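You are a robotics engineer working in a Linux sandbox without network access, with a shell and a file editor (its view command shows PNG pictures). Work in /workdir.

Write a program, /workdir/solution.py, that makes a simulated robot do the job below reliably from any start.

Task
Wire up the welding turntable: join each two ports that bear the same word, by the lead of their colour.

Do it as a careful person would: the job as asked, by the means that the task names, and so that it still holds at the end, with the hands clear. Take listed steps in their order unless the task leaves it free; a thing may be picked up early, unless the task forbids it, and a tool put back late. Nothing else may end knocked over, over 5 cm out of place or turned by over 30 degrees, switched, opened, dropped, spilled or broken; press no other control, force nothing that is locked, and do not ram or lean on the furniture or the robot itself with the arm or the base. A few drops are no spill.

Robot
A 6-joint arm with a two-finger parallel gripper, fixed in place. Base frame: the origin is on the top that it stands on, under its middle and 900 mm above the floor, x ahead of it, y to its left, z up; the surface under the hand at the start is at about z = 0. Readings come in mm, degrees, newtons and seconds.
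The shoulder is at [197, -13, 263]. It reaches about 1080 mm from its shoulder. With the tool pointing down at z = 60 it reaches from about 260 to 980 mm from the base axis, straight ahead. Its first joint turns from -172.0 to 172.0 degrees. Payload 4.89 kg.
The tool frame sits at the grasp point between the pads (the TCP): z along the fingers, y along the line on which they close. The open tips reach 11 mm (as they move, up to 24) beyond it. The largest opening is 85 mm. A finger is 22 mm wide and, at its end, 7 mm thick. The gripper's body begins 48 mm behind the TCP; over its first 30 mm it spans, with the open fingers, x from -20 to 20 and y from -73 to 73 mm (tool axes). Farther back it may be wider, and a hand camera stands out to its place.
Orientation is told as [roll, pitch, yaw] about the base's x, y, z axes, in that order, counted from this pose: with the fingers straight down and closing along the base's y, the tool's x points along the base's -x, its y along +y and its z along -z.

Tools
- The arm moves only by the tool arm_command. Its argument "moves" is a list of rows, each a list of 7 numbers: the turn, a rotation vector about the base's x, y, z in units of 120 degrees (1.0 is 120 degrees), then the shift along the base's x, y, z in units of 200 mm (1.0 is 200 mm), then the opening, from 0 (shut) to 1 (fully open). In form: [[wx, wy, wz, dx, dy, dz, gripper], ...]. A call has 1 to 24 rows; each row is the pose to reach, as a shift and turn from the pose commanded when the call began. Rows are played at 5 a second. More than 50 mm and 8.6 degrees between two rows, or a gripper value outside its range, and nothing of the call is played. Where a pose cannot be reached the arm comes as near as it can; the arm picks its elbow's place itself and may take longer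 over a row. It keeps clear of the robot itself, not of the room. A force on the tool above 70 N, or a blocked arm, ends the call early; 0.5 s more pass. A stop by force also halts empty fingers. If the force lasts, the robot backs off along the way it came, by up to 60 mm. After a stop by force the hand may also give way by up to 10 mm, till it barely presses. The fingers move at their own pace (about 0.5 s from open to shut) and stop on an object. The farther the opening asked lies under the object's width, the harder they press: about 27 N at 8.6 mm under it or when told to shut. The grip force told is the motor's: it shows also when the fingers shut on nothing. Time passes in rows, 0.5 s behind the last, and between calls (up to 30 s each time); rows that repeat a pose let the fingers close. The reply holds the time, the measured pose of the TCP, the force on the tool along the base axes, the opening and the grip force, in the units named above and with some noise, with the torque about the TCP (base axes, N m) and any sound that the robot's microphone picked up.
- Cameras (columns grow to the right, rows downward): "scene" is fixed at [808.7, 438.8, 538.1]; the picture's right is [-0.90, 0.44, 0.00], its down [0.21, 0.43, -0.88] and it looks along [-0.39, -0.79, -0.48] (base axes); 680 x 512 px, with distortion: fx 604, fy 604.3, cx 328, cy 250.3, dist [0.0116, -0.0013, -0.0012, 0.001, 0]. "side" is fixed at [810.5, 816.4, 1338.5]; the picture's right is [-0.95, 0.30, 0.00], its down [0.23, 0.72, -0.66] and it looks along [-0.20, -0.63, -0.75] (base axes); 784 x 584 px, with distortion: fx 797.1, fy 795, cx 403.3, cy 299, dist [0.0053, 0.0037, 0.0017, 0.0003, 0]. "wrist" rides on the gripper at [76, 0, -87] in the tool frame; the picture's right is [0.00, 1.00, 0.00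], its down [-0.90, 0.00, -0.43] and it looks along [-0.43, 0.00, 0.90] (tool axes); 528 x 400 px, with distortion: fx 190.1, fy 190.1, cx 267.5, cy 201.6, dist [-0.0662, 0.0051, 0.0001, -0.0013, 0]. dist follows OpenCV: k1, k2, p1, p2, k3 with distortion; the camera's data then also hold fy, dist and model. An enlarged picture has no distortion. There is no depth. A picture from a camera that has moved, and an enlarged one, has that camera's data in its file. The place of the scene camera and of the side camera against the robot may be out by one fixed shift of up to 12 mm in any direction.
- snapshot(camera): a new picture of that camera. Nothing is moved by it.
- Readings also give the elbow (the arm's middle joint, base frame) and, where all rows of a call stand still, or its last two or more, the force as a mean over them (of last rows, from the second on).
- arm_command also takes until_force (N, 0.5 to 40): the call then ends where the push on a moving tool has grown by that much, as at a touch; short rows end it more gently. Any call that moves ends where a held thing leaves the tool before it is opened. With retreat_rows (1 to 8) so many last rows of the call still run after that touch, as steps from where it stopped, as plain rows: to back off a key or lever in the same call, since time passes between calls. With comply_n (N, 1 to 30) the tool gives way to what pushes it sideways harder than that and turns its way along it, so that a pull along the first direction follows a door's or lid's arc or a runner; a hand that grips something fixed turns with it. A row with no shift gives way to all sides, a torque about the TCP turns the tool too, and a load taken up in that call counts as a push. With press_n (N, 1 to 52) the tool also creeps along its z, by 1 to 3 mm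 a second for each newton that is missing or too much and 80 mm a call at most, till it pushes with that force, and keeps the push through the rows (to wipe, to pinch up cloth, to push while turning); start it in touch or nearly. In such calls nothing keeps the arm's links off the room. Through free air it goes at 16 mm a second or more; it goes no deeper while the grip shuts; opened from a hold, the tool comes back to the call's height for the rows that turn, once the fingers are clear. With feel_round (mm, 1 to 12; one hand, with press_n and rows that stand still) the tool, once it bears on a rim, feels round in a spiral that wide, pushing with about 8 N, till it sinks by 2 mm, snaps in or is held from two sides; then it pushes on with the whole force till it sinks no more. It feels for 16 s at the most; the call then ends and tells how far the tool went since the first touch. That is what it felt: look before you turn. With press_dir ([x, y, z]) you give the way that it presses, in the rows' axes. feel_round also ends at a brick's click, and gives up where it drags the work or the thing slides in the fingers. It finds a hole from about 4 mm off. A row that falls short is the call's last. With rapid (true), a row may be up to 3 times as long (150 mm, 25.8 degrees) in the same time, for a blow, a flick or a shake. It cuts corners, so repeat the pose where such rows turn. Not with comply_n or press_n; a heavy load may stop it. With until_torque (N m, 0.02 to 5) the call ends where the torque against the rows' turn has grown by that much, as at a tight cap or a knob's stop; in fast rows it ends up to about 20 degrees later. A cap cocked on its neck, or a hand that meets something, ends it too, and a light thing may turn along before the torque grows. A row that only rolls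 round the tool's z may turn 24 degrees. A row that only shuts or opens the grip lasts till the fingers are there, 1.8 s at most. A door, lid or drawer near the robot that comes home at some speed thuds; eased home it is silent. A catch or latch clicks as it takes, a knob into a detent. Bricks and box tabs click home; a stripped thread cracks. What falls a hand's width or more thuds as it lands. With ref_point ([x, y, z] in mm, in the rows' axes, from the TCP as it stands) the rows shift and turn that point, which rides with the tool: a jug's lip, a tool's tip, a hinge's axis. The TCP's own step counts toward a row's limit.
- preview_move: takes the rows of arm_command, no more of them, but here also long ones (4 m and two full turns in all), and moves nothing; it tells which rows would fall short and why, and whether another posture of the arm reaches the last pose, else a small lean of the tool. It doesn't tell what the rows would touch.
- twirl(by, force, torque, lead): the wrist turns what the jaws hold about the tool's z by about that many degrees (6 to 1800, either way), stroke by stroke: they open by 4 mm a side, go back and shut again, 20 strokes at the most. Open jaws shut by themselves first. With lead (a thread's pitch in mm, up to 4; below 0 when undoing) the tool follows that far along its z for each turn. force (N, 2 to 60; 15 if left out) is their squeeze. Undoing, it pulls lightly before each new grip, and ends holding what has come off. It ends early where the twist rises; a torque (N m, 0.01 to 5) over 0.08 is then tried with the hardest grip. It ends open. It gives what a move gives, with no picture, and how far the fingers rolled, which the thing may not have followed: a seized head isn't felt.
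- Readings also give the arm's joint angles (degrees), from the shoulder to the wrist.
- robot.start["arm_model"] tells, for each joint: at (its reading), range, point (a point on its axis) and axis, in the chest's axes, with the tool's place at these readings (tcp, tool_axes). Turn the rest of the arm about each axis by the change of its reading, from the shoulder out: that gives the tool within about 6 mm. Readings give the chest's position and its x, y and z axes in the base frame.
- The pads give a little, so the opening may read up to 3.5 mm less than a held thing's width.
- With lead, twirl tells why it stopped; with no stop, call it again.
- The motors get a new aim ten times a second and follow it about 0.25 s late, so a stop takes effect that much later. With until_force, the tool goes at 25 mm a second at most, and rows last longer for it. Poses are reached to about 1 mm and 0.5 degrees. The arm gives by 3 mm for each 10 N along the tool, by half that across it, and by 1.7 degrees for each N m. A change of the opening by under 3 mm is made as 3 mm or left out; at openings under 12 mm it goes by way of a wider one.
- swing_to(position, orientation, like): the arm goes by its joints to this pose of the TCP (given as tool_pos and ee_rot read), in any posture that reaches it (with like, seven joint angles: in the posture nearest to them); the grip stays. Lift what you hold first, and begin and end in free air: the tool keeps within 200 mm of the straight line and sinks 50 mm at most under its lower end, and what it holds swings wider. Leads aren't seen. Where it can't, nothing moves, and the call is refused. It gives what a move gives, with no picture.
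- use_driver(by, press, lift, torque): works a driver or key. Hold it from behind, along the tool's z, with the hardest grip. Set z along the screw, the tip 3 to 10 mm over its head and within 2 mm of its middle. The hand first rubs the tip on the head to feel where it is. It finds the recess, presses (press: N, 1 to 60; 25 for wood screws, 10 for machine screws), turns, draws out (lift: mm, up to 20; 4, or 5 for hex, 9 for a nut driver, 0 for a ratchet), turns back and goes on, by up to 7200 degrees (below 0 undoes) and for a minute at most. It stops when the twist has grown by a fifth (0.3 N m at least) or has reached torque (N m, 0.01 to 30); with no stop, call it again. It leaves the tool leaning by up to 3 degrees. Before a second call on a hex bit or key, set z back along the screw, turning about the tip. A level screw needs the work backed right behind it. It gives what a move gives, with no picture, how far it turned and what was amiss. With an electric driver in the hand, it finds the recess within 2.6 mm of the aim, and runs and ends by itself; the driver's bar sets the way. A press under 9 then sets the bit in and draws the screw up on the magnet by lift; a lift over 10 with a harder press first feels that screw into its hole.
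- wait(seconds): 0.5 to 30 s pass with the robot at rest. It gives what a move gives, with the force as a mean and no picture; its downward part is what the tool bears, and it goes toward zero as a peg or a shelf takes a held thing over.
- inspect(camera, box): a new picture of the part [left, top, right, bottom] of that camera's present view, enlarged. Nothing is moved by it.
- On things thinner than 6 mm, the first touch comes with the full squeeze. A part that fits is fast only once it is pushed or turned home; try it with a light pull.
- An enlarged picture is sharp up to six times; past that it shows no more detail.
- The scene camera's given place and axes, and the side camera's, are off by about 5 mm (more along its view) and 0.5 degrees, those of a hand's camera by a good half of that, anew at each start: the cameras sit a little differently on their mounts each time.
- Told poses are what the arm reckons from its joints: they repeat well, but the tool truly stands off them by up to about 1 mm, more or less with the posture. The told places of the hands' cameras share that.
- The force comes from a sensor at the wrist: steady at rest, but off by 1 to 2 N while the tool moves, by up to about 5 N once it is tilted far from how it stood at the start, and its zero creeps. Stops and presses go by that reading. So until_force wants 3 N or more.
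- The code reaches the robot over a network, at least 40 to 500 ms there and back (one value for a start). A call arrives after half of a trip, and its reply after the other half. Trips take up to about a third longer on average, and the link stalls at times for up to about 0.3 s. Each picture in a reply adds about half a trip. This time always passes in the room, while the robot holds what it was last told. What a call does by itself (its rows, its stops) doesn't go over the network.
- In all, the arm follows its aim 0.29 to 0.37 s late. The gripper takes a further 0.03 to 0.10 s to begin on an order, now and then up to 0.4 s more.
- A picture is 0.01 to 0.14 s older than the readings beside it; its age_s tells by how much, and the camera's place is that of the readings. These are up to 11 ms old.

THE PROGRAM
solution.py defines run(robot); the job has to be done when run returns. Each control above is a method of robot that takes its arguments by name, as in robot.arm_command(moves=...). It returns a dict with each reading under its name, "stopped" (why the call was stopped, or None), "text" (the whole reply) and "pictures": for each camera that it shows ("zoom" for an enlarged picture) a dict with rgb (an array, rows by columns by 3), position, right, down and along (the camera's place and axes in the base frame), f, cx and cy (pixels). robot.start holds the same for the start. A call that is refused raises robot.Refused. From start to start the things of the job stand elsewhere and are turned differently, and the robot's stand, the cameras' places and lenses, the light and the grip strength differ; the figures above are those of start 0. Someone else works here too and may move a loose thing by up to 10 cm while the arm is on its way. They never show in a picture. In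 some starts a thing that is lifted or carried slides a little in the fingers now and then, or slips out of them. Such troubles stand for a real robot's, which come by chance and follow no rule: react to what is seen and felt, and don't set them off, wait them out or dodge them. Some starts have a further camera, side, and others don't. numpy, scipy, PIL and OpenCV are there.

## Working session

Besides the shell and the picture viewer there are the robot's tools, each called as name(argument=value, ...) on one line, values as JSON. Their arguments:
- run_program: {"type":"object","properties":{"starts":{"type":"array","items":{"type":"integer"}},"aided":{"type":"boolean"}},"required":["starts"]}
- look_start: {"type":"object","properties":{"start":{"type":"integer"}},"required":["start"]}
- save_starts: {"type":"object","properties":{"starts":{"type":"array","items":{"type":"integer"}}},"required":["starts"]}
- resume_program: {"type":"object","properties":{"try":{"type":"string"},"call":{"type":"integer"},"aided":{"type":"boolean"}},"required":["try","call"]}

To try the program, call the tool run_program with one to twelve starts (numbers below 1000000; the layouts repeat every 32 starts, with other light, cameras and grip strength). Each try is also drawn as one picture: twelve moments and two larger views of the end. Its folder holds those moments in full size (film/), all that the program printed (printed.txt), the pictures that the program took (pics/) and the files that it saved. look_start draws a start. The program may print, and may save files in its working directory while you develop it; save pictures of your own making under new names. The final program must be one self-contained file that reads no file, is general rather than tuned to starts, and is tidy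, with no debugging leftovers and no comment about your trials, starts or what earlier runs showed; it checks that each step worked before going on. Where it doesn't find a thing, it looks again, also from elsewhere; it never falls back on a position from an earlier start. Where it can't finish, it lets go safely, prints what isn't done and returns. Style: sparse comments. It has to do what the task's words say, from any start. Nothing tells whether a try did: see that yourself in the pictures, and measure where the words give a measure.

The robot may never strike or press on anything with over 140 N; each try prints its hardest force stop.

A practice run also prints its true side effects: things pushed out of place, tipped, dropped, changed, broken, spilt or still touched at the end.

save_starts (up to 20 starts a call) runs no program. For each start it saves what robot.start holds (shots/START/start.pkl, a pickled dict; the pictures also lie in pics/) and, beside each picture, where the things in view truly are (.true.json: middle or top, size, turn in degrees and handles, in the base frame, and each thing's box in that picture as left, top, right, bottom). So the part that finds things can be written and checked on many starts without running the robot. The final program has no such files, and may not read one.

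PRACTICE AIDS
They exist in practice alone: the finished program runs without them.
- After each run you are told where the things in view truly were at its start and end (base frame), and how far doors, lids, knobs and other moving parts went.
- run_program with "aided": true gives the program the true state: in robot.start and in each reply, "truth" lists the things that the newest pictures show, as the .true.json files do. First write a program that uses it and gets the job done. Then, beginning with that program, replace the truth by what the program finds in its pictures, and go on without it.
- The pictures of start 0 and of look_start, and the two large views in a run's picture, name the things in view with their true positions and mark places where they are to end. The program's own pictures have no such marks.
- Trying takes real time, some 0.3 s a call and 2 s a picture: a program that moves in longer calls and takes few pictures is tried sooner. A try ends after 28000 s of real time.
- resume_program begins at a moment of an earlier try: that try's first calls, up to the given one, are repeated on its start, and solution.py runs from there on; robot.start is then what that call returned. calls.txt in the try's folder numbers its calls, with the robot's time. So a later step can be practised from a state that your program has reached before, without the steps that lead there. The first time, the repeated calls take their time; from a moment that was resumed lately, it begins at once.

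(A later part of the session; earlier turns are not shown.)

run_program(starts=[98,100,102,111,112,113,115,116,117])

```text
start 98: the program ran to its end; ended at 956 s after 355 calls; force stops 0; side effects: none; picture: runs/024_start98/film.png
truly, at the start (base frame, mm): red lead middle [511.0, -56.0, 3.0]; red plug middle [627.0, -192.0, 7.0], turned -139.0 degrees; red plug middle [395.0, 80.0, 7.0], turned -139.0 degrees; yellow lead middle [466.0, -226.0, 3.0]; yellow plug middle [586.0, -371.0, 7.0], turned -141.0 degrees; yellow plug middle [346.0, -79.0, 7.0], turned -141.0 degrees; blue lead middle [644.0, -160.0, 3.0]; blue plug middle [758.0, -312.0, 7.0], turned -143.0 degrees; blue plug middle [531.0, -10.0, 7.0], turned -143.0 degrees; green lead middle [544.0, -168.0, 3.0]; green plug middle [666.0, -313.0, 7.0], turned -140.0 degrees; green plug middle [422.0, -23.0, 7.0], turned -140.0 degrees; hammer middle [198.0, -368.0, 16.0], turned -45.0 degrees
truly, at the end (base frame, mm): red lead middle [633.0, -301.0, 31.0]; red plug middle [630.0, -425.0, 40.0], turned 135.0 degrees; red plug middle [516.0, -312.0, 40.0], turned -46.0 degrees; yellow lead middle [591.0, -254.0, 27.0]; yellow plug middle [561.0, -371.0, 40.0], turned 135.0 degrees; yellow plug middle [475.0, -285.0, 40.0], turned 135.0 degrees; blue lead middle [450.0, -110.0, 27.0]; blue plug middle [407.0, -218.0, 40.0], turned 135.0 degrees; blue plug middle [349.0, -160.0, 40.0], turned -45.0 degrees; green lead middle [429.0, -110.0, 28.0]; green plug middle [441.0, -252.0, 40.0], turned 136.0 degrees; green plug middle [293.0, -103.0, 40.0], turned -45.0 degrees; vice jaw middle [333.0, 220.0, 70.0], slid to 0.0 (shut 0.0, open 80.0); vice screw bar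 middle [385.0, 272.0, 46.0], turned to -0.0 degrees (shut 0.0, open 200.0); right workbench drawer middle [372.0, -82.0, -122.0], slid to 0.0 (shut 0.0, open 415.0)
truly, parts that move: right workbench drawer slides from 0 (shut) to 415 (open) mm: 0 at the start, 0 to 0 on the way, 0 at the end; left workbench drawer slides from 0 (shut) to 415 (open) mm: 0 at the start, 0 to 0 on the way, 0 at the end; vice jaw slides from 0 (shut) to 80 (open) mm: 0 at the start, 0 to 0 on the way, 0 at the end; vice screw bar turns from 0 (shut) to 200 (open) degrees: -0 at the start, -0 to -0 on the way, -0 at the end
setbacks {('red', 0): 1, ('yellow', 0): 3} presses 0 gaps -0.17258253154746722 0.20800593508364928

start 100: the program ran to its end; ended at 917 s after 374 calls; force stops 0; side effects: none; picture: runs/024_start100/film.png
truly, at the start (base frame, mm): red lead middle [519.0, -87.0, 3.0]; red plug middle [646.0, -212.0, 7.0], turned -134.0 degrees; red plug middle [391.0, 39.0, 7.0], turned -134.0 degrees; yellow lead middle [490.0, -233.0, 3.0]; yellow plug middle [604.0, -384.0, 7.0], turned -143.0 degrees; yellow plug middle [376.0, -82.0, 7.0], turned -143.0 degrees; blue lead middle [622.0, -158.0, 3.0]; blue plug middle [751.0, -296.0, 7.0], turned -137.0 degrees; blue plug middle [492.0, -20.0, 7.0], turned -137.0 degrees; green lead middle [582.0, -238.0, 3.0]; green plug middle [687.0, -394.0, 7.0], turned -146.0 degrees; green plug middle [476.0, -81.0, 7.0], turned -146.0 degrees; vice jaw middle [333.0, 220.0, 70.0], slid to 0.0 (shut 0.0, open 80.0)
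truly, at the end (base frame, mm): red lead middle [634.0, -301.0, 31.0]; red plug middle [630.0, -425.0, 40.0], turned 136.0 degrees; red plug middle [516.0, -312.0, 40.0], turned -45.0 degrees; yellow lead middle [595.0, -259.0, 30.0]; yellow plug middle [561.0, -371.0, 40.0], turned 134.0 degrees; yellow plug middle [475.0, -286.0, 40.0], turned 135.0 degrees; blue lead middle [450.0, -110.0, 28.0]; blue plug middle [407.0, -218.0, 40.0], turned 135.0 degrees; blue plug middle [349.0, -160.0, 40.0], turned -45.0 degrees; green lead middle [428.0, -110.0, 28.0]; green plug middle [441.0, -252.0, 40.0], turned 136.0 degrees; green plug middle [293.0, -103.0, 40.0], turned -45.0 degrees; vice jaw middle [333.0, 220.0, 70.0], slid to 0.0 (shut 0.0, open 80.0); vice screw bar middle [385.0, 272.0, 46.0], turned to -0.0 degrees (shut 0.0, open 200.0); right workbench drawer middle [372.0, -82.0, -122.0], slid to 0.0 (shut 0.0, open 415.0)
truly, parts that move: vice jaw slides from 0 (shut) to 80 (open) mm: 0 at the start, 0 to 0 on the way, 0 at the end; right workbench drawer slides from 0 (shut) to 415 (open) mm: 0 at the start, 0 to 0 on the way, 0 at the end; left workbench drawer slides from 0 (shut) to 415 (open) mm: 0 at the start, 0 to 0 on the way, 0 at the end; vice screw bar turns from 0 (shut) to 200 (open) degrees: -0 at the start, -0 to -0 on the way, -0 at the end
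setbacks {('red', 0): 1, ('yellow', 0): 3, ('yellow', 1): 1} presses 0 gaps -0.10346917613692892 0.20800295879979053

start 102: the program ran to its end; ended at 773 s after 324 calls; force stops 0; side effects: none; picture: runs/024_start102/film.png
truly, at the start (base frame, mm): red lead middle [454.0, -127.0, 3.0]; red plug middle [573.0, -260.0, 7.0], turned -138.0 degrees; red plug middle [335.0, 6.0, 7.0], turned -138.0 degrees; yellow lead middle [472.0, -220.0, 3.0]; yellow plug middle [614.0, -345.0, 7.0], turned -131.0 degrees; yellow plug middle [330.0, -95.0, 7.0], turned -131.0 degrees; blue lead middle [591.0, -85.0, 3.0]; blue plug middle [716.0, -227.0, 7.0], turned -139.0 degrees; blue plug middle [466.0, 57.0, 7.0], turned -139.0 degrees; green lead middle [595.0, -248.0, 3.0]; green plug middle [709.0, -399.0, 7.0], turned -143.0 degrees; green plug middle [481.0, -97.0, 7.0], turned -143.0 degrees; vice screw bar middle [385.0, 272.0, 46.0], turned to -0.0 degrees (shut 0.0, open 200.0); vice jaw middle [332.0, 219.0, 70.0], slid to 0.0 (shut 0.0, open 80.0)
truly, at the end (base frame, mm): red lead middle [632.0, -301.0, 28.0]; red plug middle [629.0, -426.0, 40.0], turned 136.0 degrees; red plug middle [516.0, -312.0, 40.0], turned -45.0 degrees; yellow lead middle [587.0, -250.0, 25.0]; yellow plug middle [560.0, -371.0, 40.0], turned 136.0 degrees; yellow plug middle [475.0, -286.0, 40.0], turned -45.0 degrees; blue lead middle [450.0, -110.0, 28.0]; blue plug middle [407.0, -218.0, 40.0], turned 134.0 degrees; blue plug middle [349.0, -160.0, 40.0], turned -45.0 degrees; green lead middle [428.0, -110.0, 28.0]; green plug middle [441.0, -252.0, 40.0], turned 136.0 degrees; green plug middle [292.0, -103.0, 40.0], turned -45.0 degrees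; vice jaw middle [332.0, 219.0, 70.0], slid to 0.0 (shut 0.0, open 80.0); vice screw bar middle [385.0, 272.0, 46.0], turned to -0.0 degrees (shut 0.0, open 200.0); right workbench drawer middle [371.0, -83.0, -122.0], slid to 0.0 (shut 0.0, open 415.0)
truly, parts that move: vice screw bar turns from 0 (shut) to 200 (open) degrees: -0 at the start, -0 to -0 on the way, -0 at the end; vice jaw slides from 0 (shut) to 80 (open) mm: 0 at the start, 0 to 0 on the way, 0 at the end; right workbench drawer slides from 0 (shut) to 415 (open) mm: 0 at the start, 0 to 0 on the way, 0 at the end; left workbench drawer slides from 0 (shut) to 415 (open) mm: 0 at the start, 0 to 0 on the way, 0 at the end
setbacks {('red', 0): 1, ('green', 0): 1} presses 0 gaps -0.1354450077941225 0.18198066340177332

start 111: the program ran to its end; ended at 823 s after 357 calls; force stops 0; side effects: none; picture: runs/024_start111/film.png
truly, at the start (base frame, mm): red lead middle [570.0, -152.0, 3.0]; red plug middle [694.0, -281.0, 7.0], turned -136.0 degrees; red plug middle [446.0, -23.0, 7.0], turned -136.0 degrees; yellow lead middle [423.0, -213.0, 5.0]; yellow plug middle [580.0, -312.0, 8.0], turned -119.0 degrees; yellow plug middle [282.0, -88.0, 8.0], turned -129.0 degrees; blue lead middle [552.0, -74.0, 3.0]; blue plug middle [682.0, -210.0, 7.0], turned -136.0 degrees; blue plug middle [421.0, 63.0, 7.0], turned -136.0 degrees; green lead middle [533.0, -320.0, 5.0]; green plug middle [685.0, -431.0, 7.0], turned -124.0 degrees; green plug middle [395.0, -191.0, 12.0], turned -128.0 degrees; hammer middle [198.0, -368.0, 16.0], turned -45.0 degrees
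truly, at the end (base frame, mm): red lead middle [633.0, -301.0, 28.0]; red plug middle [630.0, -425.0, 40.0], turned 136.0 degrees; red plug middle [516.0, -312.0, 40.0], turned -45.0 degrees; yellow lead middle [579.0, -248.0, 23.0]; yellow plug middle [561.0, -371.0, 40.0], turned 143.0 degrees; yellow plug middle [475.0, -285.0, 40.0], turned -45.0 degrees; blue lead middle [450.0, -110.0, 29.0]; blue plug middle [407.0, -218.0, 40.0], turned 135.0 degrees; blue plug middle [349.0, -160.0, 40.0], turned -45.0 degrees; green lead middle [420.0, -108.0, 26.0]; green plug middle [441.0, -252.0, 40.0], turned 135.0 degrees; green plug middle [293.0, -103.0, 40.0], turned -45.0 degrees; vice jaw middle [333.0, 220.0, 70.0], slid to 0.0 (shut 0.0, open 80.0); vice screw bar middle [385.0, 272.0, 46.0], turned to -0.0 degrees (shut 0.0, open 200.0); right workbench drawer middle [372.0, -82.0, -122.0], slid to 0.0 (shut 0.0, open 415.0)
truly, parts that move: right workbench drawer slides from 0 (shut) to 415 (open) mm: 0 at the start, 0 to 0 on the way, 0 at the end; left workbench drawer slides from 0 (shut) to 415 (open) mm: 0 at the start, 0 to 0 on the way, 0 at the end; vice jaw slides from 0 (shut) to 80 (open) mm: 0 at the start, 0 to 0 on the way, 0 at the end; vice screw bar turns from 0 (shut) to 200 (open) degrees: -0 at the start, -0 to -0 on the way, -0 at the end
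setbacks {('green', 0): 4} presses 0 gaps -0.2263395950258322 0.149745840426307

start 112: the program ran to its end; ended at 875 s after 375 calls; force stops 0; side effects: none; picture: runs/024_start112/film.png
truly, at the start (base frame, mm): red lead middle [533.0, 276.0, 5.0]; red plug middle [711.0, 291.0, 7.0], turned -89.0 degrees; red plug middle [360.0, 236.0, 8.0], turned -76.0 degrees; yellow lead middle [557.0, 222.0, 3.0]; yellow plug middle [746.0, 221.0, 7.0], turned -90.0 degrees; yellow plug middle [368.0, 221.0, 7.0], turned -88.0 degrees; blue lead middle [462.0, 354.0, 3.0]; blue plug middle [651.0, 338.0, 7.0], turned -95.0 degrees; blue plug middle [274.0, 370.0, 7.0], turned -95.0 degrees; green lead middle [391.0, 281.0, 3.0]; green plug middle [575.0, 241.0, 7.0], turned -102.0 degrees; green plug middle [206.0, 320.0, 7.0], turned -102.0 degrees; hammer middle [350.0, -120.0, 16.0], turned 0.0 degrees; ear defenders middle [900.0, -120.0, 41.0], turned -90.0 degrees
truly, at the end (base frame, mm): red lead middle [609.0, 234.0, 25.0]; red plug middle [696.0, 144.0, 40.0], turned -178.0 degrees; red plug middle [536.0, 144.0, 40.0], turned 0.0 degrees; yellow lead middle [542.0, 239.0, 27.0]; yellow plug middle [609.0, 134.0, 40.0], turned -179.0 degrees; yellow plug middle [488.0, 134.0, 40.0], turned 0.0 degrees; blue lead middle [346.0, 240.0, 28.0]; blue plug middle [392.0, 134.0, 40.0], turned 180.0 degrees; blue plug middle [310.0, 134.0, 40.0], turned 0.0 degrees; green lead middle [331.0, 225.0, 28.0]; green plug middle [440.0, 134.0, 40.0], turned -180.0 degrees; green plug middle [230.0, 134.0, 40.0], turned 0.0 degrees; vice jaw middle [30.0, 390.0, 70.0], slid to 0.0 (shut 0.0, open 80.0); vice screw bar middle [30.0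, 465.0, 46.0], turned to -0.0 degrees (shut 0.0, open 200.0); right workbench drawer middle [271.0, 205.0, -122.0], slid to 0.0 (shut 0.0, open 415.0)
truly, parts that move: right workbench drawer slides from 0 (shut) to 415 (open) mm: 0 at the start, 0 to 0 on the way, 0 at the end; left workbench drawer slides from 0 (shut) to 415 (open) mm: 0 at the start, 0 to 0 on the way, 0 at the end; vice jaw slides from 0 (shut) to 80 (open) mm: 0 at the start, 0 to 0 on the way, 0 at the end; vice screw bar turns from 0 (shut) to 200 (open) degrees: -0 at the start, -0 to -0 on the way, -0 at the end
setbacks {('red', 1): 1, ('yellow', 1): 3, ('green', 0): 1} presses 0 gaps -0.2442097303563006 0.11731384214739049

start 113: the program ran to its end; ended at 690 s after 309 calls; force stops 0; side effects: none; picture: runs/024_start113/film.png
truly, at the start (base frame, mm): red lead middle [568.0, -123.0, 3.0]; red plug middle [693.0, -251.0, 7.0], turned -135.0 degrees; red plug middle [442.0, 4.0, 7.0], turned -135.0 degrees; yellow lead middle [437.0, -138.0, 3.0]; yellow plug middle [580.0, -261.0, 7.0], turned -131.0 degrees; yellow plug middle [294.0, -14.0, 7.0], turned -131.0 degrees; blue lead middle [602.0, -90.0, 3.0]; blue plug middle [736.0, -224.0, 7.0], turned -135.0 degrees; blue plug middle [468.0, 43.0, 7.0], turned -135.0 degrees; green lead middle [598.0, -244.0, 3.0]; green plug middle [734.0, -375.0, 7.0], turned -134.0 degrees; green plug middle [461.0, -113.0, 7.0], turned -134.0 degrees; vice jaw middle [333.0, 220.0, 70.0], slid to 0.0 (shut 0.0, open 80.0); vice screw bar middle [385.0, 272.0, 46.0], turned to -0.0 degrees (shut 0.0, open 200.0)
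truly, at the end (base frame, mm): red lead middle [633.0, -301.0, 28.0]; red plug middle [630.0, -425.0, 40.0], turned 136.0 degrees; red plug middle [516.0, -312.0, 40.0], turned -44.0 degrees; yellow lead middle [587.0, -250.0, 25.0]; yellow plug middle [561.0, -371.0, 40.0], turned 135.0 degrees; yellow plug middle [475.0, -286.0, 40.0], turned -45.0 degrees; blue lead middle [450.0, -110.0, 28.0]; blue plug middle [407.0, -218.0, 40.0], turned 135.0 degrees; blue plug middle [349.0, -160.0, 40.0], turned -44.0 degrees; green lead middle [428.0, -110.0, 28.0]; green plug middle [441.0, -252.0, 40.0], turned 135.0 degrees; green plug middle [293.0, -103.0, 40.0], turned -45.0 degrees; vice jaw middle [333.0, 220.0, 70.0], slid to 0.0 (shut 0.0, open 80.0); vice screw bar middle [385.0, 272.0, 46.0], turned to -0.0 degrees (shut 0.0, open 200.0); right workbench drawer middle [372.0, -82.0, -122.0], slid to 0.0 (shut 0.0, open 415.0)
truly, parts that move: vice jaw slides from 0 (shut) to 80 (open) mm: 0 at the start, 0 to 0 on the way, 0 at the end; vice screw bar turns from 0 (shut) to 200 (open) degrees: -0 at the start, -0 to -0 on the way, -0 at the end; right workbench drawer slides from 0 (shut) to 415 (open) mm: 0 at the start, 0 to 0 on the way, 0 at the end; left workbench drawer slides from 0 (shut) to 415 (open) mm: 0 at the start, 0 to 0 on the way, 0 at the end
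setbacks {('green', 0): 1} presses 0 gaps -0.09593956832836967 0.11372646119300112

start 115: the program ran to its end; ended at 775 s after 313 calls; force stops 0; side effects: none; picture: runs/024_start115/film.png
truly, at the start (base frame, mm): red lead middle [648.0, 220.0, 4.0]; red plug middle [823.0, 257.0, 7.0], turned -81.0 degrees; red plug middle [477.0, 168.0, 12.0], turned -62.0 degrees; yellow lead middle [545.0, 170.0, 3.0]; yellow plug middle [734.0, 179.0, 7.0], turned -89.0 degrees; yellow plug middle [356.0, 160.0, 7.0], turned -88.0 degrees; blue lead middle [466.0, 333.0, 3.0]; blue plug middle [655.0, 340.0, 7.0], turned -88.0 degrees; blue plug middle [277.0, 327.0, 7.0], turned -88.0 degrees; green lead middle [439.0, 242.0, 3.0]; green plug middle [628.0, 247.0, 7.0], turned -88.0 degrees; green plug middle [250.0, 236.0, 7.0], turned -88.0 degrees; hammer middle [400.0, -120.0, 16.0], turned 0.0 degrees
truly, at the end (base frame, mm): red lead middle [660.0, 233.0, 25.0]; red plug middle [746.0, 144.0, 40.0], turned -180.0 degrees; red plug middle [586.0, 144.0, 40.0], turned 0.0 degrees; yellow lead middle [589.0, 237.0, 22.0]; yellow plug middle [659.0, 134.0, 40.0], turned -179.0 degrees; yellow plug middle [538.0, 134.0, 40.0], turned 0.0 degrees; blue lead middle [396.0, 240.0, 27.0]; blue plug middle [442.0, 134.0, 40.0], turned -180.0 degrees; blue plug middle [360.0, 134.0, 40.0], turned 0.0 degrees; green lead middle [381.0, 225.0, 27.0]; green plug middle [490.0, 134.0, 40.0], turned -179.0 degrees; green plug middle [280.0, 134.0, 40.0], turned 0.0 degrees; vice jaw middle [80.0, 390.0, 70.0], slid to 0.0 (shut 0.0, open 80.0); vice screw bar middle [80.0, 465.0, 46.0], turned to -0.0 degrees (shut 0.0, open 200.0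); right workbench drawer middle [321.0, 205.0, -122.0], slid to 0.0 (shut 0.0, open 415.0)
truly, parts that move: right workbench drawer slides from 0 (shut) to 415 (open) mm: 0 at the start, 0 to 0 on the way, 0 at the end; left workbench drawer slides from 0 (shut) to 415 (open) mm: 0 at the start, 0 to 0 on the way, 0 at the end; vice jaw slides from 0 (shut) to 80 (open) mm: 0 at the start, 0 to 0 on the way, 0 at the end; vice screw bar turns from 0 (shut) to 200 (open) degrees: -0 at the start, -0 to -0 on the way, -0 at the end
setbacks {('yellow', 1): 1} presses 0 gaps -0.06462287309171896 0.20648957120813594

start 116: the program ran to its end; ended at 708 s after 330 calls; force stops 0; side effects: none; picture: runs/024_start116/film.png
truly, at the start (base frame, mm): red lead middle [584.0, -156.0, 3.0]; red plug middle [708.0, -285.0, 7.0], turned -136.0 degrees; red plug middle [460.0, -27.0, 7.0], turned -136.0 degrees; yellow lead middle [541.0, -295.0, 3.0]; yellow plug middle [684.0, -419.0, 7.0], turned -131.0 degrees; yellow plug middle [399.0, -171.0, 7.0], turned -131.0 degrees; blue lead middle [635.0, -131.0, 3.0]; blue plug middle [765.0, -267.0, 7.0], turned -136.0 degrees; blue plug middle [504.0, 6.0, 7.0], turned -136.0 degrees; green lead middle [460.0, -145.0, 3.0]; green plug middle [600.0, -272.0, 7.0], turned -132.0 degrees; green plug middle [320.0, -18.0, 7.0], turned -132.0 degrees; vice jaw middle [333.0, 220.0, 70.0], slid to 0.0 (shut 0.0, open 80.0); vice screw bar middle [385.0, 272.0, 46.0], turned to -0.0 degrees (shut 0.0, open 200.0)
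truly, at the end (base frame, mm): red lead middle [633.0, -301.0, 28.0]; red plug middle [630.0, -425.0, 40.0], turned 135.0 degrees; red plug middle [516.0, -312.0, 40.0], turned -45.0 degrees; yellow lead middle [587.0, -250.0, 25.0]; yellow plug middle [561.0, -371.0, 40.0], turned 136.0 degrees; yellow plug middle [475.0, -285.0, 40.0], turned -45.0 degrees; blue lead middle [450.0, -110.0, 28.0]; blue plug middle [407.0, -218.0, 40.0], turned 134.0 degrees; blue plug middle [349.0, -160.0, 40.0], turned -43.0 degrees; green lead middle [428.0, -109.0, 27.0]; green plug middle [441.0, -252.0, 40.0], turned 135.0 degrees; green plug middle [293.0, -103.0, 40.0], turned -45.0 degrees; vice jaw middle [333.0, 220.0, 70.0], slid to 0.0 (shut 0.0, open 80.0); vice screw bar middle [385.0, 272.0, 46.0], turned to -0.0 degrees (shut 0.0, open 200.0); right workbench drawer middle [372.0, -82.0, -122.0], slid to 0.0 (shut 0.0, open 415.0)
truly, parts that move: vice jaw slides from 0 (shut) to 80 (open) mm: 0 at the start, 0 to 0 on the way, 0 at the end; vice screw bar turns from 0 (shut) to 200 (open) degrees: -0 at the start, -0 to -0 on the way, -0 at the end; right workbench drawer slides from 0 (shut) to 415 (open) mm: 0 at the start, 0 to 0 on the way, 0 at the end; left workbench drawer slides from 0 (shut) to 415 (open) mm: 0 at the start, 0 to 0 on the way, 0 at the end
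setbacks {('yellow', 1): 1, ('green', 0): 1} presses 0 gaps -0.1555583812857726 0.27323685728665964

start 117: the program ran to its end; ended at 692 s after 304 calls; force stops 0; side effects: none; picture: runs/024_start117/film.png
truly, at the start (base frame, mm): red lead middle [425.0, 303.0, 3.0]; red plug middle [604.0, 303.0, 7.0], turned -90.0 degrees; red plug middle [247.0, 303.0, 7.0], turned -90.0 degrees; yellow lead middle [500.0, 203.0, 3.0]; yellow plug middle [688.0, 195.0, 7.0], turned -93.0 degrees; yellow plug middle [311.0, 212.0, 7.0], turned -93.0 degrees; blue lead middle [530.0, 360.0, 3.0]; blue plug middle [719.0, 367.0, 7.0], turned -88.0 degrees; blue plug middle [341.0, 352.0, 7.0], turned -88.0 degrees; green lead middle [365.0, 246.0, 3.0]; green plug middle [554.0, 261.0, 7.0], turned -85.0 degrees; green plug middle [177.0, 231.0, 7.0], turned -85.0 degrees; hammer middle [350.0, -120.0, 16.0], turned 0.0 degrees
truly, at the end (base frame, mm): red lead middle [610.0, 234.0, 28.0]; red plug middle [696.0, 144.0, 40.0], turned -179.0 degrees; red plug middle [536.0, 144.0, 40.0], turned 0.0 degrees; yellow lead middle [542.0, 238.0, 25.0]; yellow plug middle [609.0, 134.0, 40.0], turned -175.0 degrees; yellow plug middle [488.0, 134.0, 40.0], turned 1.0 degrees; blue lead middle [346.0, 240.0, 27.0]; blue plug middle [392.0, 134.0, 40.0], turned -180.0 degrees; blue plug middle [310.0, 134.0, 40.0], turned 1.0 degrees; green lead middle [331.0, 225.0, 27.0]; green plug middle [440.0, 134.0, 40.0], turned -180.0 degrees; green plug middle [230.0, 134.0, 40.0], turned 0.0 degrees; vice jaw middle [30.0, 390.0, 70.0], slid to 0.0 (shut 0.0, open 80.0); vice screw bar middle [30.0, 465.0, 46.0], turned to -0.0 degrees (shut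 0.0, open 200.0); right workbench drawer middle [271.0, 205.0, -122.0], slid to 0.0 (shut 0.0, open 415.0)
truly, parts that move: right workbench drawer slides from 0 (shut) to 415 (open) mm: 0 at the start, 0 to 0 on the way, 0 at the end; left workbench drawer slides from 0 (shut) to 415 (open) mm: 0 at the start, 0 to 0 on the way, 0 at the end; vice jaw slides from 0 (shut) to 80 (open) mm: 0 at the start, 0 to 0 on the way, 0 at the end; vice screw bar turns from 0 (shut) to 200 (open) degrees: -0 at the start, -0 to -0 on the way, -0 at the end
setbacks {('green', 0): 1} presses 0 gaps -0.12317845361410183 0.11790866257290689
```

```bash
cd /workdir; ./sb.sh 024 98 100 102 111 112 113 115 116 117 | grep -v seats
```

```text
# 98 0:roll stop(21,-157,32) | 1:y0 @37,-172/-95 c6 put90,-247 | 2:y1 @69,140/88 | 3:tug y0 @99,-244 c0 put120,-281 | 4:y0 @114,-281/-119 | 5:g1 @154,202/85 | 6:g0 @161,-51/-95 c2 back | 7:b1 @241,135/82 | 8:b0 @215,-116/-80 round208 | 9:tug r0 @178,-37 c0 put210,-38 | 10:r0 @207,-43/-96 | 11:r1 @230,33/72
# 100 0:g1 @152,124/79 | 1:g0 @156,-55/-93 | 2:roll stop(24,-178,32) | 3:y0 @41,-192/-97 c5 put90,-162 | 4:tug y0 @90,-117 c0 put105,-118 | 5:y0 @105,-119/-90 | 6:tug y1 @152,90 c0 put120,1 | 7:y1 @94,-1/131 | 8:tug r0 @175,-33 c2 put150,-8 | 9:r0 @152,-8/-103 | 10:r1 @197,49/80 | 11:b1 @207,156/88 | 12:b0 @213,-118/-77 round203
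# 102 0:y0 @63,-173/-86 | 1:y1 @70,138/119 | 2:g1 @145,107/82 | 3:tug g0 @165,-4 c0 put165,10 | 4:g0 @158,5/-112 | 5:tug r0 @93,2 c4 put165,9 | 6:r0 @154,6/-85 | 7:r1 @182,49/86 | 8:b1 @242,226/86 | 9:b0 @223,-114/-75 round212
# 111 0:y0 @63,-118/-69 | 1:y1 @48,145/123 | 2:g1 @104,39/114 | 3:tug g0 @117,53 c4 put105,61 | 4:tug g0 @61,45 c2 put90,45 | 5:r0 @164,-187/-91 | 6:r1 @192,56/83 | 7:tug g0 @81,44 c0 put135,43 | 8:b1 @214,272/89 | 9:b0 @209,-112/-79 | 10:tug g0 @136,48 c1 put195,8 | 11:g0 @201,9/-71
# 112 0:y0 @93,-287/-90 | 1:tug y1 @108,65 c9 stop(108,65,25) blk | 2:tug y1 @116,53 c12 stop(116,53,25) blk | 3:tug y1 @108,66 c8 stop(108,66,25) blk | 4:tug y1 @115,56 c12 stop(115,56,25) blk | 5:r0 @163,-262/-89 | 6:r1 @130,74/100 c9 put90,29 | 7:r1 @84,46/109 | 8:tug y1 @104,60 c0 put90,141 | 9:y1 @82,138/110 | 10:g1 @193,265/78 | 11:tug g0 @149,-2 c0 put150,27 | 12:g0 @142,16/-120 | 13:b1 @243,197/85 | 14:b0 @220,-111/-76 round210
# 113 0:y0 @98,-90/-86 | 1:y1 @88,153/112 | 2:g1 @118,111/91 | 3:tug g0 @163,50 c5 put135,15 | 4:g0 @170,-3/-109 | 5:r0 @184,-173/-91 | 6:r1 @207,44/78 | 7:b1 @233,217/90 | 8:b0 @236,-106/-71 round222
# 115 0:y0 @51,-230/-89 | 1:tug y1 @48,84 c2 put135,-31 | 2:y1 @137,-30/129 | 3:r0 @134,-339/-78 | 4:r1 @91,73/88 round204 | 5:g0 @201,-112/-75 back | 6:g1 @91,305/117 | 7:b1 @198,240/92 | 8:b0 @221,-115/-75 round210
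# 116 0:y0 @60,-274/-86 | 1:y1 @20,114/129 c7 put135,39 stop(148,16,30) | 2:y1 @135,40/127 | 3:g1 @84,279/93 | 4:tug g0 @134,-6 c0 put120,24 | 5:g0 @117,24/-117 | 6:r0 @170,-207/-91 | 7:r1 @199,47/82 | 8:b1 @232,166/89 | 9:b0 @235,-106/-72 round222
# 117 0:y0 @66,-234/-93 | 1:y1 @81,144/114 | 2:r0 @174,-160/-90 | 3:r1 @197,46/81 | 4:g1 @102,290/95 | 5:tug g0 @158,-13 c0 put165,3 | 6:g0 @152,0/-112 | 7:b1 @224,125/92 | 8:b0 @246,-102/-69 round230
```

run_program(starts=[118,120,121,122,123,124,125,126,127])

```text
start 118: the program ran to its end; ended at 836 s after 357 calls; force stops 0; side effects: none; picture: runs/025_start118/film.png
truly, at the start (base frame, mm): red lead middle [597.0, -176.0, 3.0]; red plug middle [720.0, -305.0, 7.0], turned -136.0 degrees; red plug middle [473.0, -47.0, 7.0], turned -136.0 degrees; yellow lead middle [440.0, -146.0, 3.0]; yellow plug middle [577.0, -277.0, 7.0], turned -134.0 degrees; yellow plug middle [304.0, -15.0, 7.0], turned -134.0 degrees; blue lead middle [595.0, -75.0, 3.0]; blue plug middle [726.0, -212.0, 7.0], turned -136.0 degrees; blue plug middle [464.0, 61.0, 7.0], turned -136.0 degrees; green lead middle [481.0, -247.0, 3.0]; green plug middle [623.0, -373.0, 7.0], turned -132.0 degrees; green plug middle [340.0, -122.0, 7.0], turned -132.0 degrees; hammer middle [198.0, -368.0, 16.0], turned -45.0 degrees
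truly, at the end (base frame, mm): red lead middle [633.0, -301.0, 28.0]; red plug middle [630.0, -425.0, 40.0], turned 136.0 degrees; red plug middle [516.0, -312.0, 40.0], turned -45.0 degrees; yellow lead middle [587.0, -250.0, 25.0]; yellow plug middle [561.0, -371.0, 40.0], turned 135.0 degrees; yellow plug middle [475.0, -286.0, 40.0], turned -45.0 degrees; blue lead middle [450.0, -110.0, 27.0]; blue plug middle [407.0, -218.0, 40.0], turned 135.0 degrees; blue plug middle [349.0, -160.0, 40.0], turned -45.0 degrees; green lead middle [428.0, -110.0, 27.0]; green plug middle [441.0, -252.0, 40.0], turned 135.0 degrees; green plug middle [293.0, -103.0, 40.0], turned -44.0 degrees; vice jaw middle [333.0, 220.0, 70.0], slid to 0.0 (shut 0.0, open 80.0); vice screw bar middle [385.0, 272.0, 46.0], turned to -0.0 degrees (shut 0.0, open 200.0); right workbench drawer middle [372.0, -82.0, -122.0], slid to 0.0 (shut 0.0, open 415.0)
truly, parts that move: right workbench drawer slides from 0 (shut) to 415 (open) mm: 0 at the start, 0 to 0 on the way, 0 at the end; left workbench drawer slides from 0 (shut) to 415 (open) mm: 0 at the start, 0 to 0 on the way, 0 at the end; vice jaw slides from 0 (shut) to 80 (open) mm: 0 at the start, 0 to 0 on the way, 0 at the end; vice screw bar turns from 0 (shut) to 200 (open) degrees: -0 at the start, -0 to -0 on the way, -0 at the end
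setbacks {('green', 0): 3, ('green', 1): 1} presses 0 gaps -0.2601495402310075 0.16028961240797351

start 120: the program ran to its end; ended at 711 s after 325 calls; force stops 0; side effects: none; picture: runs/025_start120/film.png
truly, at the start (base frame, mm): red lead middle [550.0, -127.0, 3.0]; red plug middle [677.0, -253.0, 7.0], turned -135.0 degrees; red plug middle [424.0, -1.0, 7.0], turned -135.0 degrees; yellow lead middle [489.0, -229.0, 3.0]; yellow plug middle [630.0, -355.0, 7.0], turned -132.0 degrees; yellow plug middle [348.0, -103.0, 7.0], turned -132.0 degrees; blue lead middle [619.0, -109.0, 3.0]; blue plug middle [754.0, -242.0, 7.0], turned -135.0 degrees; blue plug middle [485.0, 23.0, 7.0], turned -135.0 degrees; green lead middle [542.0, -313.0, 3.0]; green plug middle [668.0, -454.0, 7.0], turned -138.0 degrees; green plug middle [416.0, -173.0, 7.0], turned -138.0 degrees; hammer middle [198.0, -368.0, 16.0], turned -45.0 degrees
truly, at the end (base frame, mm): red lead middle [633.0, -301.0, 28.0]; red plug middle [629.0, -426.0, 40.0], turned 135.0 degrees; red plug middle [516.0, -313.0, 40.0], turned -45.0 degrees; yellow lead middle [587.0, -250.0, 25.0]; yellow plug middle [560.0, -371.0, 40.0], turned 136.0 degrees; yellow plug middle [475.0, -286.0, 40.0], turned -45.0 degrees; blue lead middle [449.0, -110.0, 28.0]; blue plug middle [407.0, -218.0, 40.0], turned 135.0 degrees; blue plug middle [349.0, -160.0, 40.0], turned -45.0 degrees; green lead middle [428.0, -110.0, 27.0]; green plug middle [441.0, -252.0, 40.0], turned 136.0 degrees; green plug middle [292.0, -104.0, 40.0], turned -45.0 degrees; vice jaw middle [332.0, 219.0, 70.0], slid to 0.0 (shut 0.0, open 80.0); vice screw bar middle [385.0, 272.0, 46.0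], turned to -0.0 degrees (shut 0.0, open 200.0); right workbench drawer middle [371.0, -83.0, -122.0], slid to 0.0 (shut 0.0, open 415.0)
truly, parts that move: right workbench drawer slides from 0 (shut) to 415 (open) mm: 0 at the start, 0 to 0 on the way, 0 at the end; left workbench drawer slides from 0 (shut) to 415 (open) mm: 0 at the start, 0 to 0 on the way, 0 at the end; vice jaw slides from 0 (shut) to 80 (open) mm: 0 at the start, 0 to 0 on the way, 0 at the end; vice screw bar turns from 0 (shut) to 200 (open) degrees: -0 at the start, -0 to -0 on the way, -0 at the end
setbacks {('green', 0): 1, ('green', 1): 1} presses 0 gaps -0.1665797359187739 0.06288874085729902

start 121: the program ran to its end; ended at 681 s after 308 calls; force stops 0; side effects: none; picture: runs/025_start121/film.png
truly, at the start (base frame, mm): red lead middle [538.0, 301.0, 3.0]; red plug middle [716.0, 304.0, 7.0], turned -89.0 degrees; red plug middle [359.0, 298.0, 7.0], turned -89.0 degrees; yellow lead middle [608.0, 184.0, 3.0]; yellow plug middle [797.0, 178.0, 7.0], turned -95.0 degrees; yellow plug middle [420.0, 174.0, 7.0], turned -84.0 degrees; blue lead middle [426.0, 321.0, 3.0]; blue plug middle [614.0, 342.0, 7.0], turned -84.0 degrees; blue plug middle [238.0, 300.0, 7.0], turned -84.0 degrees; green lead middle [459.0, 220.0, 3.0]; green plug middle [647.0, 233.0, 7.0], turned -91.0 degrees; green plug middle [273.0, 189.0, 7.0], turned -80.0 degrees
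truly, at the end (base frame, mm): red lead middle [660.0, 234.0, 28.0]; red plug middle [746.0, 144.0, 40.0], turned -179.0 degrees; red plug middle [586.0, 144.0, 40.0], turned 0.0 degrees; yellow lead middle [593.0, 238.0, 25.0]; yellow plug middle [659.0, 134.0, 40.0], turned -155.0 degrees; yellow plug middle [538.0, 134.0, 40.0], turned 0.0 degrees; blue lead middle [396.0, 240.0, 28.0]; blue plug middle [442.0, 134.0, 40.0], turned 180.0 degrees; blue plug middle [360.0, 134.0, 40.0], turned 1.0 degrees; green lead middle [380.0, 225.0, 28.0]; green plug middle [490.0, 134.0, 40.0], turned -180.0 degrees; green plug middle [280.0, 134.0, 40.0], turned 0.0 degrees; vice jaw middle [80.0, 390.0, 70.0], slid to 0.0 (shut 0.0, open 80.0); vice screw bar middle [80.0, 465.0, 46.0], turned to -0.0 degrees (shut 0.0, open 200.0); right workbench drawer middle [321.0, 205.0, -122.0], slid to 0.0 (shut 0.0, open 415.0)
truly, parts that move: right workbench drawer slides from 0 (shut) to 415 (open) mm: 0 at the start, 0 to 0 on the way, 0 at the end; vice jaw slides from 0 (shut) to 80 (open) mm: 0 at the start, 0 to 0 on the way, 0 at the end; vice screw bar turns from 0 (shut) to 200 (open) degrees: -0 at the start, -0 to -0 on the way, -0 at the end; left workbench drawer slides from 0 (shut) to 415 (open) mm: 0 at the start, 0 to 0 on the way, 0 at the end
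setbacks {('green', 0): 1} presses 0 gaps -0.14015796108876183 0.10240682536279913

start 122: the program ran to its end; ended at 788 s after 338 calls; force stops 0; side effects: none; picture: runs/025_start122/film.png
truly, at the start (base frame, mm): red lead middle [534.0, -62.0, 3.0]; red plug middle [658.0, -191.0, 7.0], turned -136.0 degrees; red plug middle [410.0, 68.0, 7.0], turned -137.0 degrees; yellow lead middle [475.0, -241.0, 3.0]; yellow plug middle [616.0, -367.0, 7.0], turned -132.0 degrees; yellow plug middle [334.0, -115.0, 7.0], turned -132.0 degrees; blue lead middle [634.0, -124.0, 3.0]; blue plug middle [762.0, -262.0, 7.0], turned -134.0 degrees; blue plug middle [533.0, 35.0, 7.0], turned -154.0 degrees; green lead middle [556.0, -196.0, 3.0]; green plug middle [688.0, -331.0, 7.0], turned -135.0 degrees; green plug middle [423.0, -62.0, 7.0], turned -135.0 degrees; hammer middle [198.0, -368.0, 16.0], turned -45.0 degrees
truly, at the end (base frame, mm): red lead middle [633.0, -301.0, 28.0]; red plug middle [630.0, -425.0, 40.0], turned 136.0 degrees; red plug middle [516.0, -312.0, 40.0], turned -46.0 degrees; yellow lead middle [587.0, -250.0, 25.0]; yellow plug middle [561.0, -371.0, 40.0], turned 135.0 degrees; yellow plug middle [475.0, -286.0, 40.0], turned -45.0 degrees; blue lead middle [450.0, -110.0, 28.0]; blue plug middle [407.0, -218.0, 40.0], turned 135.0 degrees; blue plug middle [349.0, -160.0, 40.0], turned -45.0 degrees; green lead middle [428.0, -110.0, 28.0]; green plug middle [441.0, -252.0, 40.0], turned 135.0 degrees; green plug middle [293.0, -103.0, 40.0], turned -45.0 degrees; vice jaw middle [333.0, 220.0, 70.0], slid to 0.0 (shut 0.0, open 80.0); vice screw bar middle [385.0, 272.0, 46.0], turned to -0.0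 degrees (shut 0.0, open 200.0); right workbench drawer middle [372.0, -82.0, -122.0], slid to 0.0 (shut 0.0, open 415.0)
truly, parts that move: right workbench drawer slides from 0 (shut) to 415 (open) mm: 0 at the start, 0 to 0 on the way, 0 at the end; vice jaw slides from 0 (shut) to 80 (open) mm: 0 at the start, 0 to 0 on the way, 0 at the end; vice screw bar turns from 0 (shut) to 200 (open) degrees: -0 at the start, -0 to -0 on the way, -0 at the end; left workbench drawer slides from 0 (shut) to 415 (open) mm: 0 at the start, 0 to 0 on the way, 0 at the end
setbacks {('yellow', 0): 1, ('green', 0): 1} presses 0 gaps -0.20641682306834283 0.09129803568233716

start 123: the program ran to its end; ended at 796 s after 340 calls; force stops 0; side effects: none; picture: runs/025_start123/film.png
truly, at the start (base frame, mm): red lead middle [571.0, -299.0, 5.0]; red plug middle [716.0, -402.0, 7.0], turned -128.0 degrees; red plug middle [415.0, -215.0, 12.0], turned -114.0 degrees; yellow lead middle [492.0, -249.0, 3.0]; yellow plug middle [611.0, -395.0, 7.0], turned -140.0 degrees; yellow plug middle [371.0, -104.0, 7.0], turned -137.0 degrees; blue lead middle [542.0, -86.0, 3.0]; blue plug middle [683.0, -212.0, 7.0], turned -132.0 degrees; blue plug middle [401.0, 40.0, 7.0], turned -132.0 degrees; green lead middle [540.0, -168.0, 3.0]; green plug middle [672.0, -303.0, 7.0], turned -136.0 degrees; green plug middle [409.0, -32.0, 7.0], turned -136.0 degrees; vice jaw middle [333.0, 220.0, 70.0], slid to 0.0 (shut 0.0, open 80.0); vice screw bar middle [385.0, 272.0, 46.0], turned to -0.0 degrees (shut 0.0, open 200.0)
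truly, at the end (base frame, mm): red lead middle [631.0, -301.0, 26.0]; red plug middle [630.0, -425.0, 40.0], turned 136.0 degrees; red plug middle [516.0, -312.0, 40.0], turned -44.0 degrees; yellow lead middle [600.0, -270.0, 33.0]; yellow plug middle [561.0, -371.0, 40.0], turned 135.0 degrees; yellow plug middle [475.0, -286.0, 40.0], turned 135.0 degrees; blue lead middle [450.0, -110.0, 28.0]; blue plug middle [407.0, -218.0, 40.0], turned 135.0 degrees; blue plug middle [349.0, -160.0, 40.0], turned -45.0 degrees; green lead middle [428.0, -110.0, 28.0]; green plug middle [441.0, -252.0, 40.0], turned 135.0 degrees; green plug middle [293.0, -103.0, 40.0], turned -45.0 degrees; vice jaw middle [333.0, 220.0, 70.0], slid to 0.0 (shut 0.0, open 80.0); vice screw bar middle [385.0, 272.0, 46.0], turned to -0.0 degrees (shut 0.0, open 200.0); right workbench drawer middle [372.0, -82.0, -122.0], slid to 0.0 (shut 0.0, open 415.0)
truly, parts that move: vice jaw slides from 0 (shut) to 80 (open) mm: 0 at the start, 0 to 0 on the way, 0 at the end; vice screw bar turns from 0 (shut) to 200 (open) degrees: -0 at the start, -0 to -0 on the way, -0 at the end; right workbench drawer slides from 0 (shut) to 415 (open) mm: 0 at the start, 0 to 0 on the way, 0 at the end; left workbench drawer slides from 0 (shut) to 415 (open) mm: 0 at the start, 0 to 0 on the way, 0 at the end
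setbacks {('yellow', 0): 3} presses 0 gaps -0.17890082054972975 0.16873391034770902

start 124: the program ran to its end; ended at 974 s after 371 calls; force stops 0; side effects: none; picture: runs/025_start124/film.png
truly, at the start (base frame, mm): red lead middle [645.0, -215.0, 3.0]; red plug middle [763.0, -350.0, 7.0], turned -139.0 degrees; red plug middle [526.0, -82.0, 7.0], turned -137.0 degrees; yellow lead middle [538.0, -301.0, 5.0]; yellow plug middle [670.0, -437.0, 7.0], turned -140.0 degrees; yellow plug middle [400.0, -172.0, 8.0], turned -140.0 degrees; blue lead middle [544.0, -86.0, 3.0]; blue plug middle [682.0, -215.0, 7.0], turned -133.0 degrees; blue plug middle [406.0, 43.0, 7.0], turned -133.0 degrees; green lead middle [462.0, -220.0, 3.0]; green plug middle [580.0, -367.0, 7.0], turned -139.0 degrees; green plug middle [344.0, -72.0, 7.0], turned -139.0 degrees; hammer middle [198.0, -368.0, 16.0], turned -45.0 degrees
truly, at the end (base frame, mm): red lead middle [633.0, -301.0, 29.0]; red plug middle [630.0, -425.0, 40.0], turned 135.0 degrees; red plug middle [516.0, -312.0, 40.0], turned -45.0 degrees; yellow lead middle [596.0, -260.0, 32.0]; yellow plug middle [561.0, -371.0, 40.0], turned -45.0 degrees; yellow plug middle [475.0, -286.0, 40.0], turned -45.0 degrees; blue lead middle [449.0, -109.0, 26.0]; blue plug middle [407.0, -218.0, 40.0], turned 136.0 degrees; blue plug middle [349.0, -160.0, 40.0], turned -44.0 degrees; green lead middle [430.0, -111.0, 26.0]; green plug middle [441.0, -252.0, 40.0], turned 136.0 degrees; green plug middle [293.0, -103.0, 40.0], turned -45.0 degrees; vice jaw middle [333.0, 220.0, 70.0], slid to 0.0 (shut 0.0, open 80.0); vice screw bar middle [385.0, 272.0, 46.0], turned to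 -0.0 degrees (shut 0.0, open 200.0); right workbench drawer middle [372.0, -82.0, -122.0], slid to 0.0 (shut 0.0, open 415.0)
truly, parts that move: right workbench drawer slides from 0 (shut) to 415 (open) mm: 0 at the start, 0 to 0 on the way, 0 at the end; left workbench drawer slides from 0 (shut) to 415 (open) mm: 0 at the start, 0 to 0 on the way, 0 at the end; vice jaw slides from 0 (shut) to 80 (open) mm: 0 at the start, 0 to 0 on the way, 0 at the end; vice screw bar turns from 0 (shut) to 200 (open) degrees: -0 at the start, -0 to -0 on the way, -0 at the end
setbacks {('red', 1): 1, ('yellow', 1): 1, ('green', 0): 1, ('green', 1): 1} presses 0 gaps -0.08378999712194271 0.2433739211657665

start 125: the program ran to its end; ended at 787 s after 324 calls; force stops 0; side effects: none; picture: runs/025_start125/film.png
truly, at the start (base frame, mm): red lead middle [544.0, 298.0, 3.0]; red plug middle [723.0, 299.0, 7.0], turned -90.0 degrees; red plug middle [365.0, 296.0, 7.0], turned -90.0 degrees; yellow lead middle [389.0, 170.0, 3.0]; yellow plug middle [578.0, 168.0, 7.0], turned -91.0 degrees; yellow plug middle [200.0, 173.0, 7.0], turned -91.0 degrees; blue lead middle [478.0, 351.0, 3.0]; blue plug middle [667.0, 349.0, 7.0], turned -90.0 degrees; blue plug middle [289.0, 352.0, 7.0], turned -90.0 degrees; green lead middle [449.0, 262.0, 3.0]; green plug middle [637.0, 274.0, 7.0], turned -86.0 degrees; green plug middle [260.0, 250.0, 7.0], turned -86.0 degrees; vice jaw middle [80.0, 390.0, 70.0], slid to 0.0 (shut 0.0, open 80.0)
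truly, at the end (base frame, mm): red lead middle [662.0, 236.0, 31.0]; red plug middle [746.0, 145.0, 40.0], turned -180.0 degrees; red plug middle [586.0, 144.0, 40.0], turned 179.0 degrees; yellow lead middle [593.0, 238.0, 23.0]; yellow plug middle [659.0, 134.0, 40.0], turned -180.0 degrees; yellow plug middle [538.0, 134.0, 40.0], turned 174.0 degrees; blue lead middle [396.0, 240.0, 28.0]; blue plug middle [442.0, 134.0, 40.0], turned 179.0 degrees; blue plug middle [360.0, 134.0, 40.0], turned 0.0 degrees; green lead middle [380.0, 225.0, 28.0]; green plug middle [490.0, 134.0, 40.0], turned -180.0 degrees; green plug middle [280.0, 134.0, 40.0], turned 0.0 degrees; vice jaw middle [80.0, 390.0, 70.0], slid to 0.0 (shut 0.0, open 80.0); vice screw bar middle [80.0, 465.0, 46.0], turned to -0.0 degrees (shut 0.0, open 200.0); right workbench drawer middle [321.0, 205.0, -122.0], slid to 0.0 (shut 0.0, open 415.0)
truly, parts that move: vice jaw slides from 0 (shut) to 80 (open) mm: 0 at the start, 0 to 0 on the way, 0 at the end; right workbench drawer slides from 0 (shut) to 415 (open) mm: 0 at the start, 0 to 0 on the way, 0 at the end; left workbench drawer slides from 0 (shut) to 415 (open) mm: 0 at the start, 0 to 0 on the way, 0 at the end; vice screw bar turns from 0 (shut) to 200 (open) degrees: -0 at the start, -0 to -0 on the way, -0 at the end
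setbacks {('yellow', 0): 1, ('green', 0): 1} presses 0 gaps -0.12579156435098632 0.219045950928703

start 126: the program ran to its end; ended at 795 s after 315 calls; force stops 0; side effects: none; picture: runs/025_start126/film.png
truly, at the start (base frame, mm): red lead middle [347.0, 271.0, 5.0]; red plug middle [520.0, 317.0, 7.0], turned -77.0 degrees; red plug middle [172.0, 232.0, 7.0], turned -82.0 degrees; yellow lead middle [359.0, 167.0, 3.0]; yellow plug middle [548.0, 175.0, 7.0], turned -88.0 degrees; yellow plug middle [170.0, 159.0, 7.0], turned -88.0 degrees; blue lead middle [498.0, 335.0, 3.0]; blue plug middle [687.0, 319.0, 7.0], turned -94.0 degrees; blue plug middle [310.0, 348.0, 7.0], turned -94.0 degrees; green lead middle [441.0, 283.0, 3.0]; green plug middle [627.0, 275.0, 7.0], turned -86.0 degrees; green plug middle [254.0, 295.0, 7.0], turned -87.0 degrees; hammer middle [350.0, -120.0, 16.0], turned 0.0 degrees
truly, at the end (base frame, mm): red lead middle [608.0, 234.0, 28.0]; red plug middle [696.0, 144.0, 40.0], turned -179.0 degrees; red plug middle [536.0, 144.0, 40.0], turned 1.0 degrees; yellow lead middle [540.0, 238.0, 25.0]; yellow plug middle [609.0, 134.0, 40.0], turned -180.0 degrees; yellow plug middle [488.0, 134.0, 40.0], turned 0.0 degrees; blue lead middle [345.0, 240.0, 28.0]; blue plug middle [392.0, 134.0, 40.0], turned 180.0 degrees; blue plug middle [310.0, 134.0, 40.0], turned 1.0 degrees; green lead middle [331.0, 225.0, 28.0]; green plug middle [440.0, 134.0, 40.0], turned -180.0 degrees; green plug middle [230.0, 134.0, 40.0], turned 0.0 degrees; vice jaw middle [30.0, 390.0, 70.0], slid to 0.0 (shut 0.0, open 80.0); vice screw bar middle [30.0, 465.0, 46.0], turned to -0.0 degrees (shut 0.0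, open 200.0); right workbench drawer middle [271.0, 205.0, -122.0], slid to 0.0 (shut 0.0, open 415.0)
truly, parts that move: right workbench drawer slides from 0 (shut) to 415 (open) mm: 0 at the start, 0 to 0 on the way, 0 at the end; vice jaw slides from 0 (shut) to 80 (open) mm: 0 at the start, 0 to 0 on the way, 0 at the end; vice screw bar turns from 0 (shut) to 200 (open) degrees: -0 at the start, -0 to -0 on the way, -0 at the end; left workbench drawer slides from 0 (shut) to 415 (open) mm: 0 at the start, 0 to 0 on the way, 0 at the end
setbacks {('yellow', 0): 1} presses 0 gaps -0.14833847303011388 0.3307075100221624

start 127: the program ran to its end; ended at 738 s after 308 calls; force stops 0; side effects: none; picture: runs/025_start127/film.png
truly, at the start (base frame, mm): red lead middle [566.0, -122.0, 3.0]; red plug middle [694.0, -247.0, 7.0], turned -134.0 degrees; red plug middle [437.0, 2.0, 7.0], turned -134.0 degrees; yellow lead middle [517.0, -253.0, 3.0]; yellow plug middle [647.0, -390.0, 7.0], turned -136.0 degrees; yellow plug middle [387.0, -116.0, 7.0], turned -136.0 degrees; blue lead middle [614.0, -88.0, 3.0]; blue plug middle [745.0, -224.0, 7.0], turned -136.0 degrees; blue plug middle [482.0, 48.0, 7.0], turned -136.0 degrees; green lead middle [467.0, -113.0, 3.0]; green plug middle [583.0, -262.0, 7.0], turned -142.0 degrees; green plug middle [351.0, 36.0, 7.0], turned -142.0 degrees; hammer middle [198.0, -368.0, 16.0], turned -45.0 degrees
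truly, at the end (base frame, mm): red lead middle [633.0, -301.0, 28.0]; red plug middle [630.0, -425.0, 40.0], turned 136.0 degrees; red plug middle [516.0, -312.0, 40.0], turned -45.0 degrees; yellow lead middle [587.0, -250.0, 25.0]; yellow plug middle [561.0, -371.0, 40.0], turned 136.0 degrees; yellow plug middle [475.0, -286.0, 40.0], turned -45.0 degrees; blue lead middle [450.0, -110.0, 28.0]; blue plug middle [407.0, -218.0, 40.0], turned 135.0 degrees; blue plug middle [349.0, -160.0, 40.0], turned -44.0 degrees; green lead middle [428.0, -109.0, 27.0]; green plug middle [441.0, -252.0, 40.0], turned 135.0 degrees; green plug middle [293.0, -103.0, 40.0], turned -45.0 degrees; vice jaw middle [333.0, 220.0, 70.0], slid to 0.0 (shut 0.0, open 80.0); vice screw bar middle [385.0, 272.0, 46.0], turned to -0.0 degrees (shut 0.0, open 200.0); right workbench drawer middle [372.0, -82.0, -122.0], slid to 0.0 (shut 0.0, open 415.0)
truly, parts that move: right workbench drawer slides from 0 (shut) to 415 (open) mm: 0 at the start, 0 to 0 on the way, 0 at the end; vice jaw slides from 0 (shut) to 80 (open) mm: 0 at the start, 0 to 0 on the way, 0 at the end; vice screw bar turns from 0 (shut) to 200 (open) degrees: -0 at the start, -0 to -0 on the way, -0 at the end; left workbench drawer slides from 0 (shut) to 415 (open) mm: 0 at the start, 0 to 0 on the way, 0 at the end
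setbacks {('green', 0): 1} presses 0 gaps -0.12495405607849824 0.15056693992395054
```

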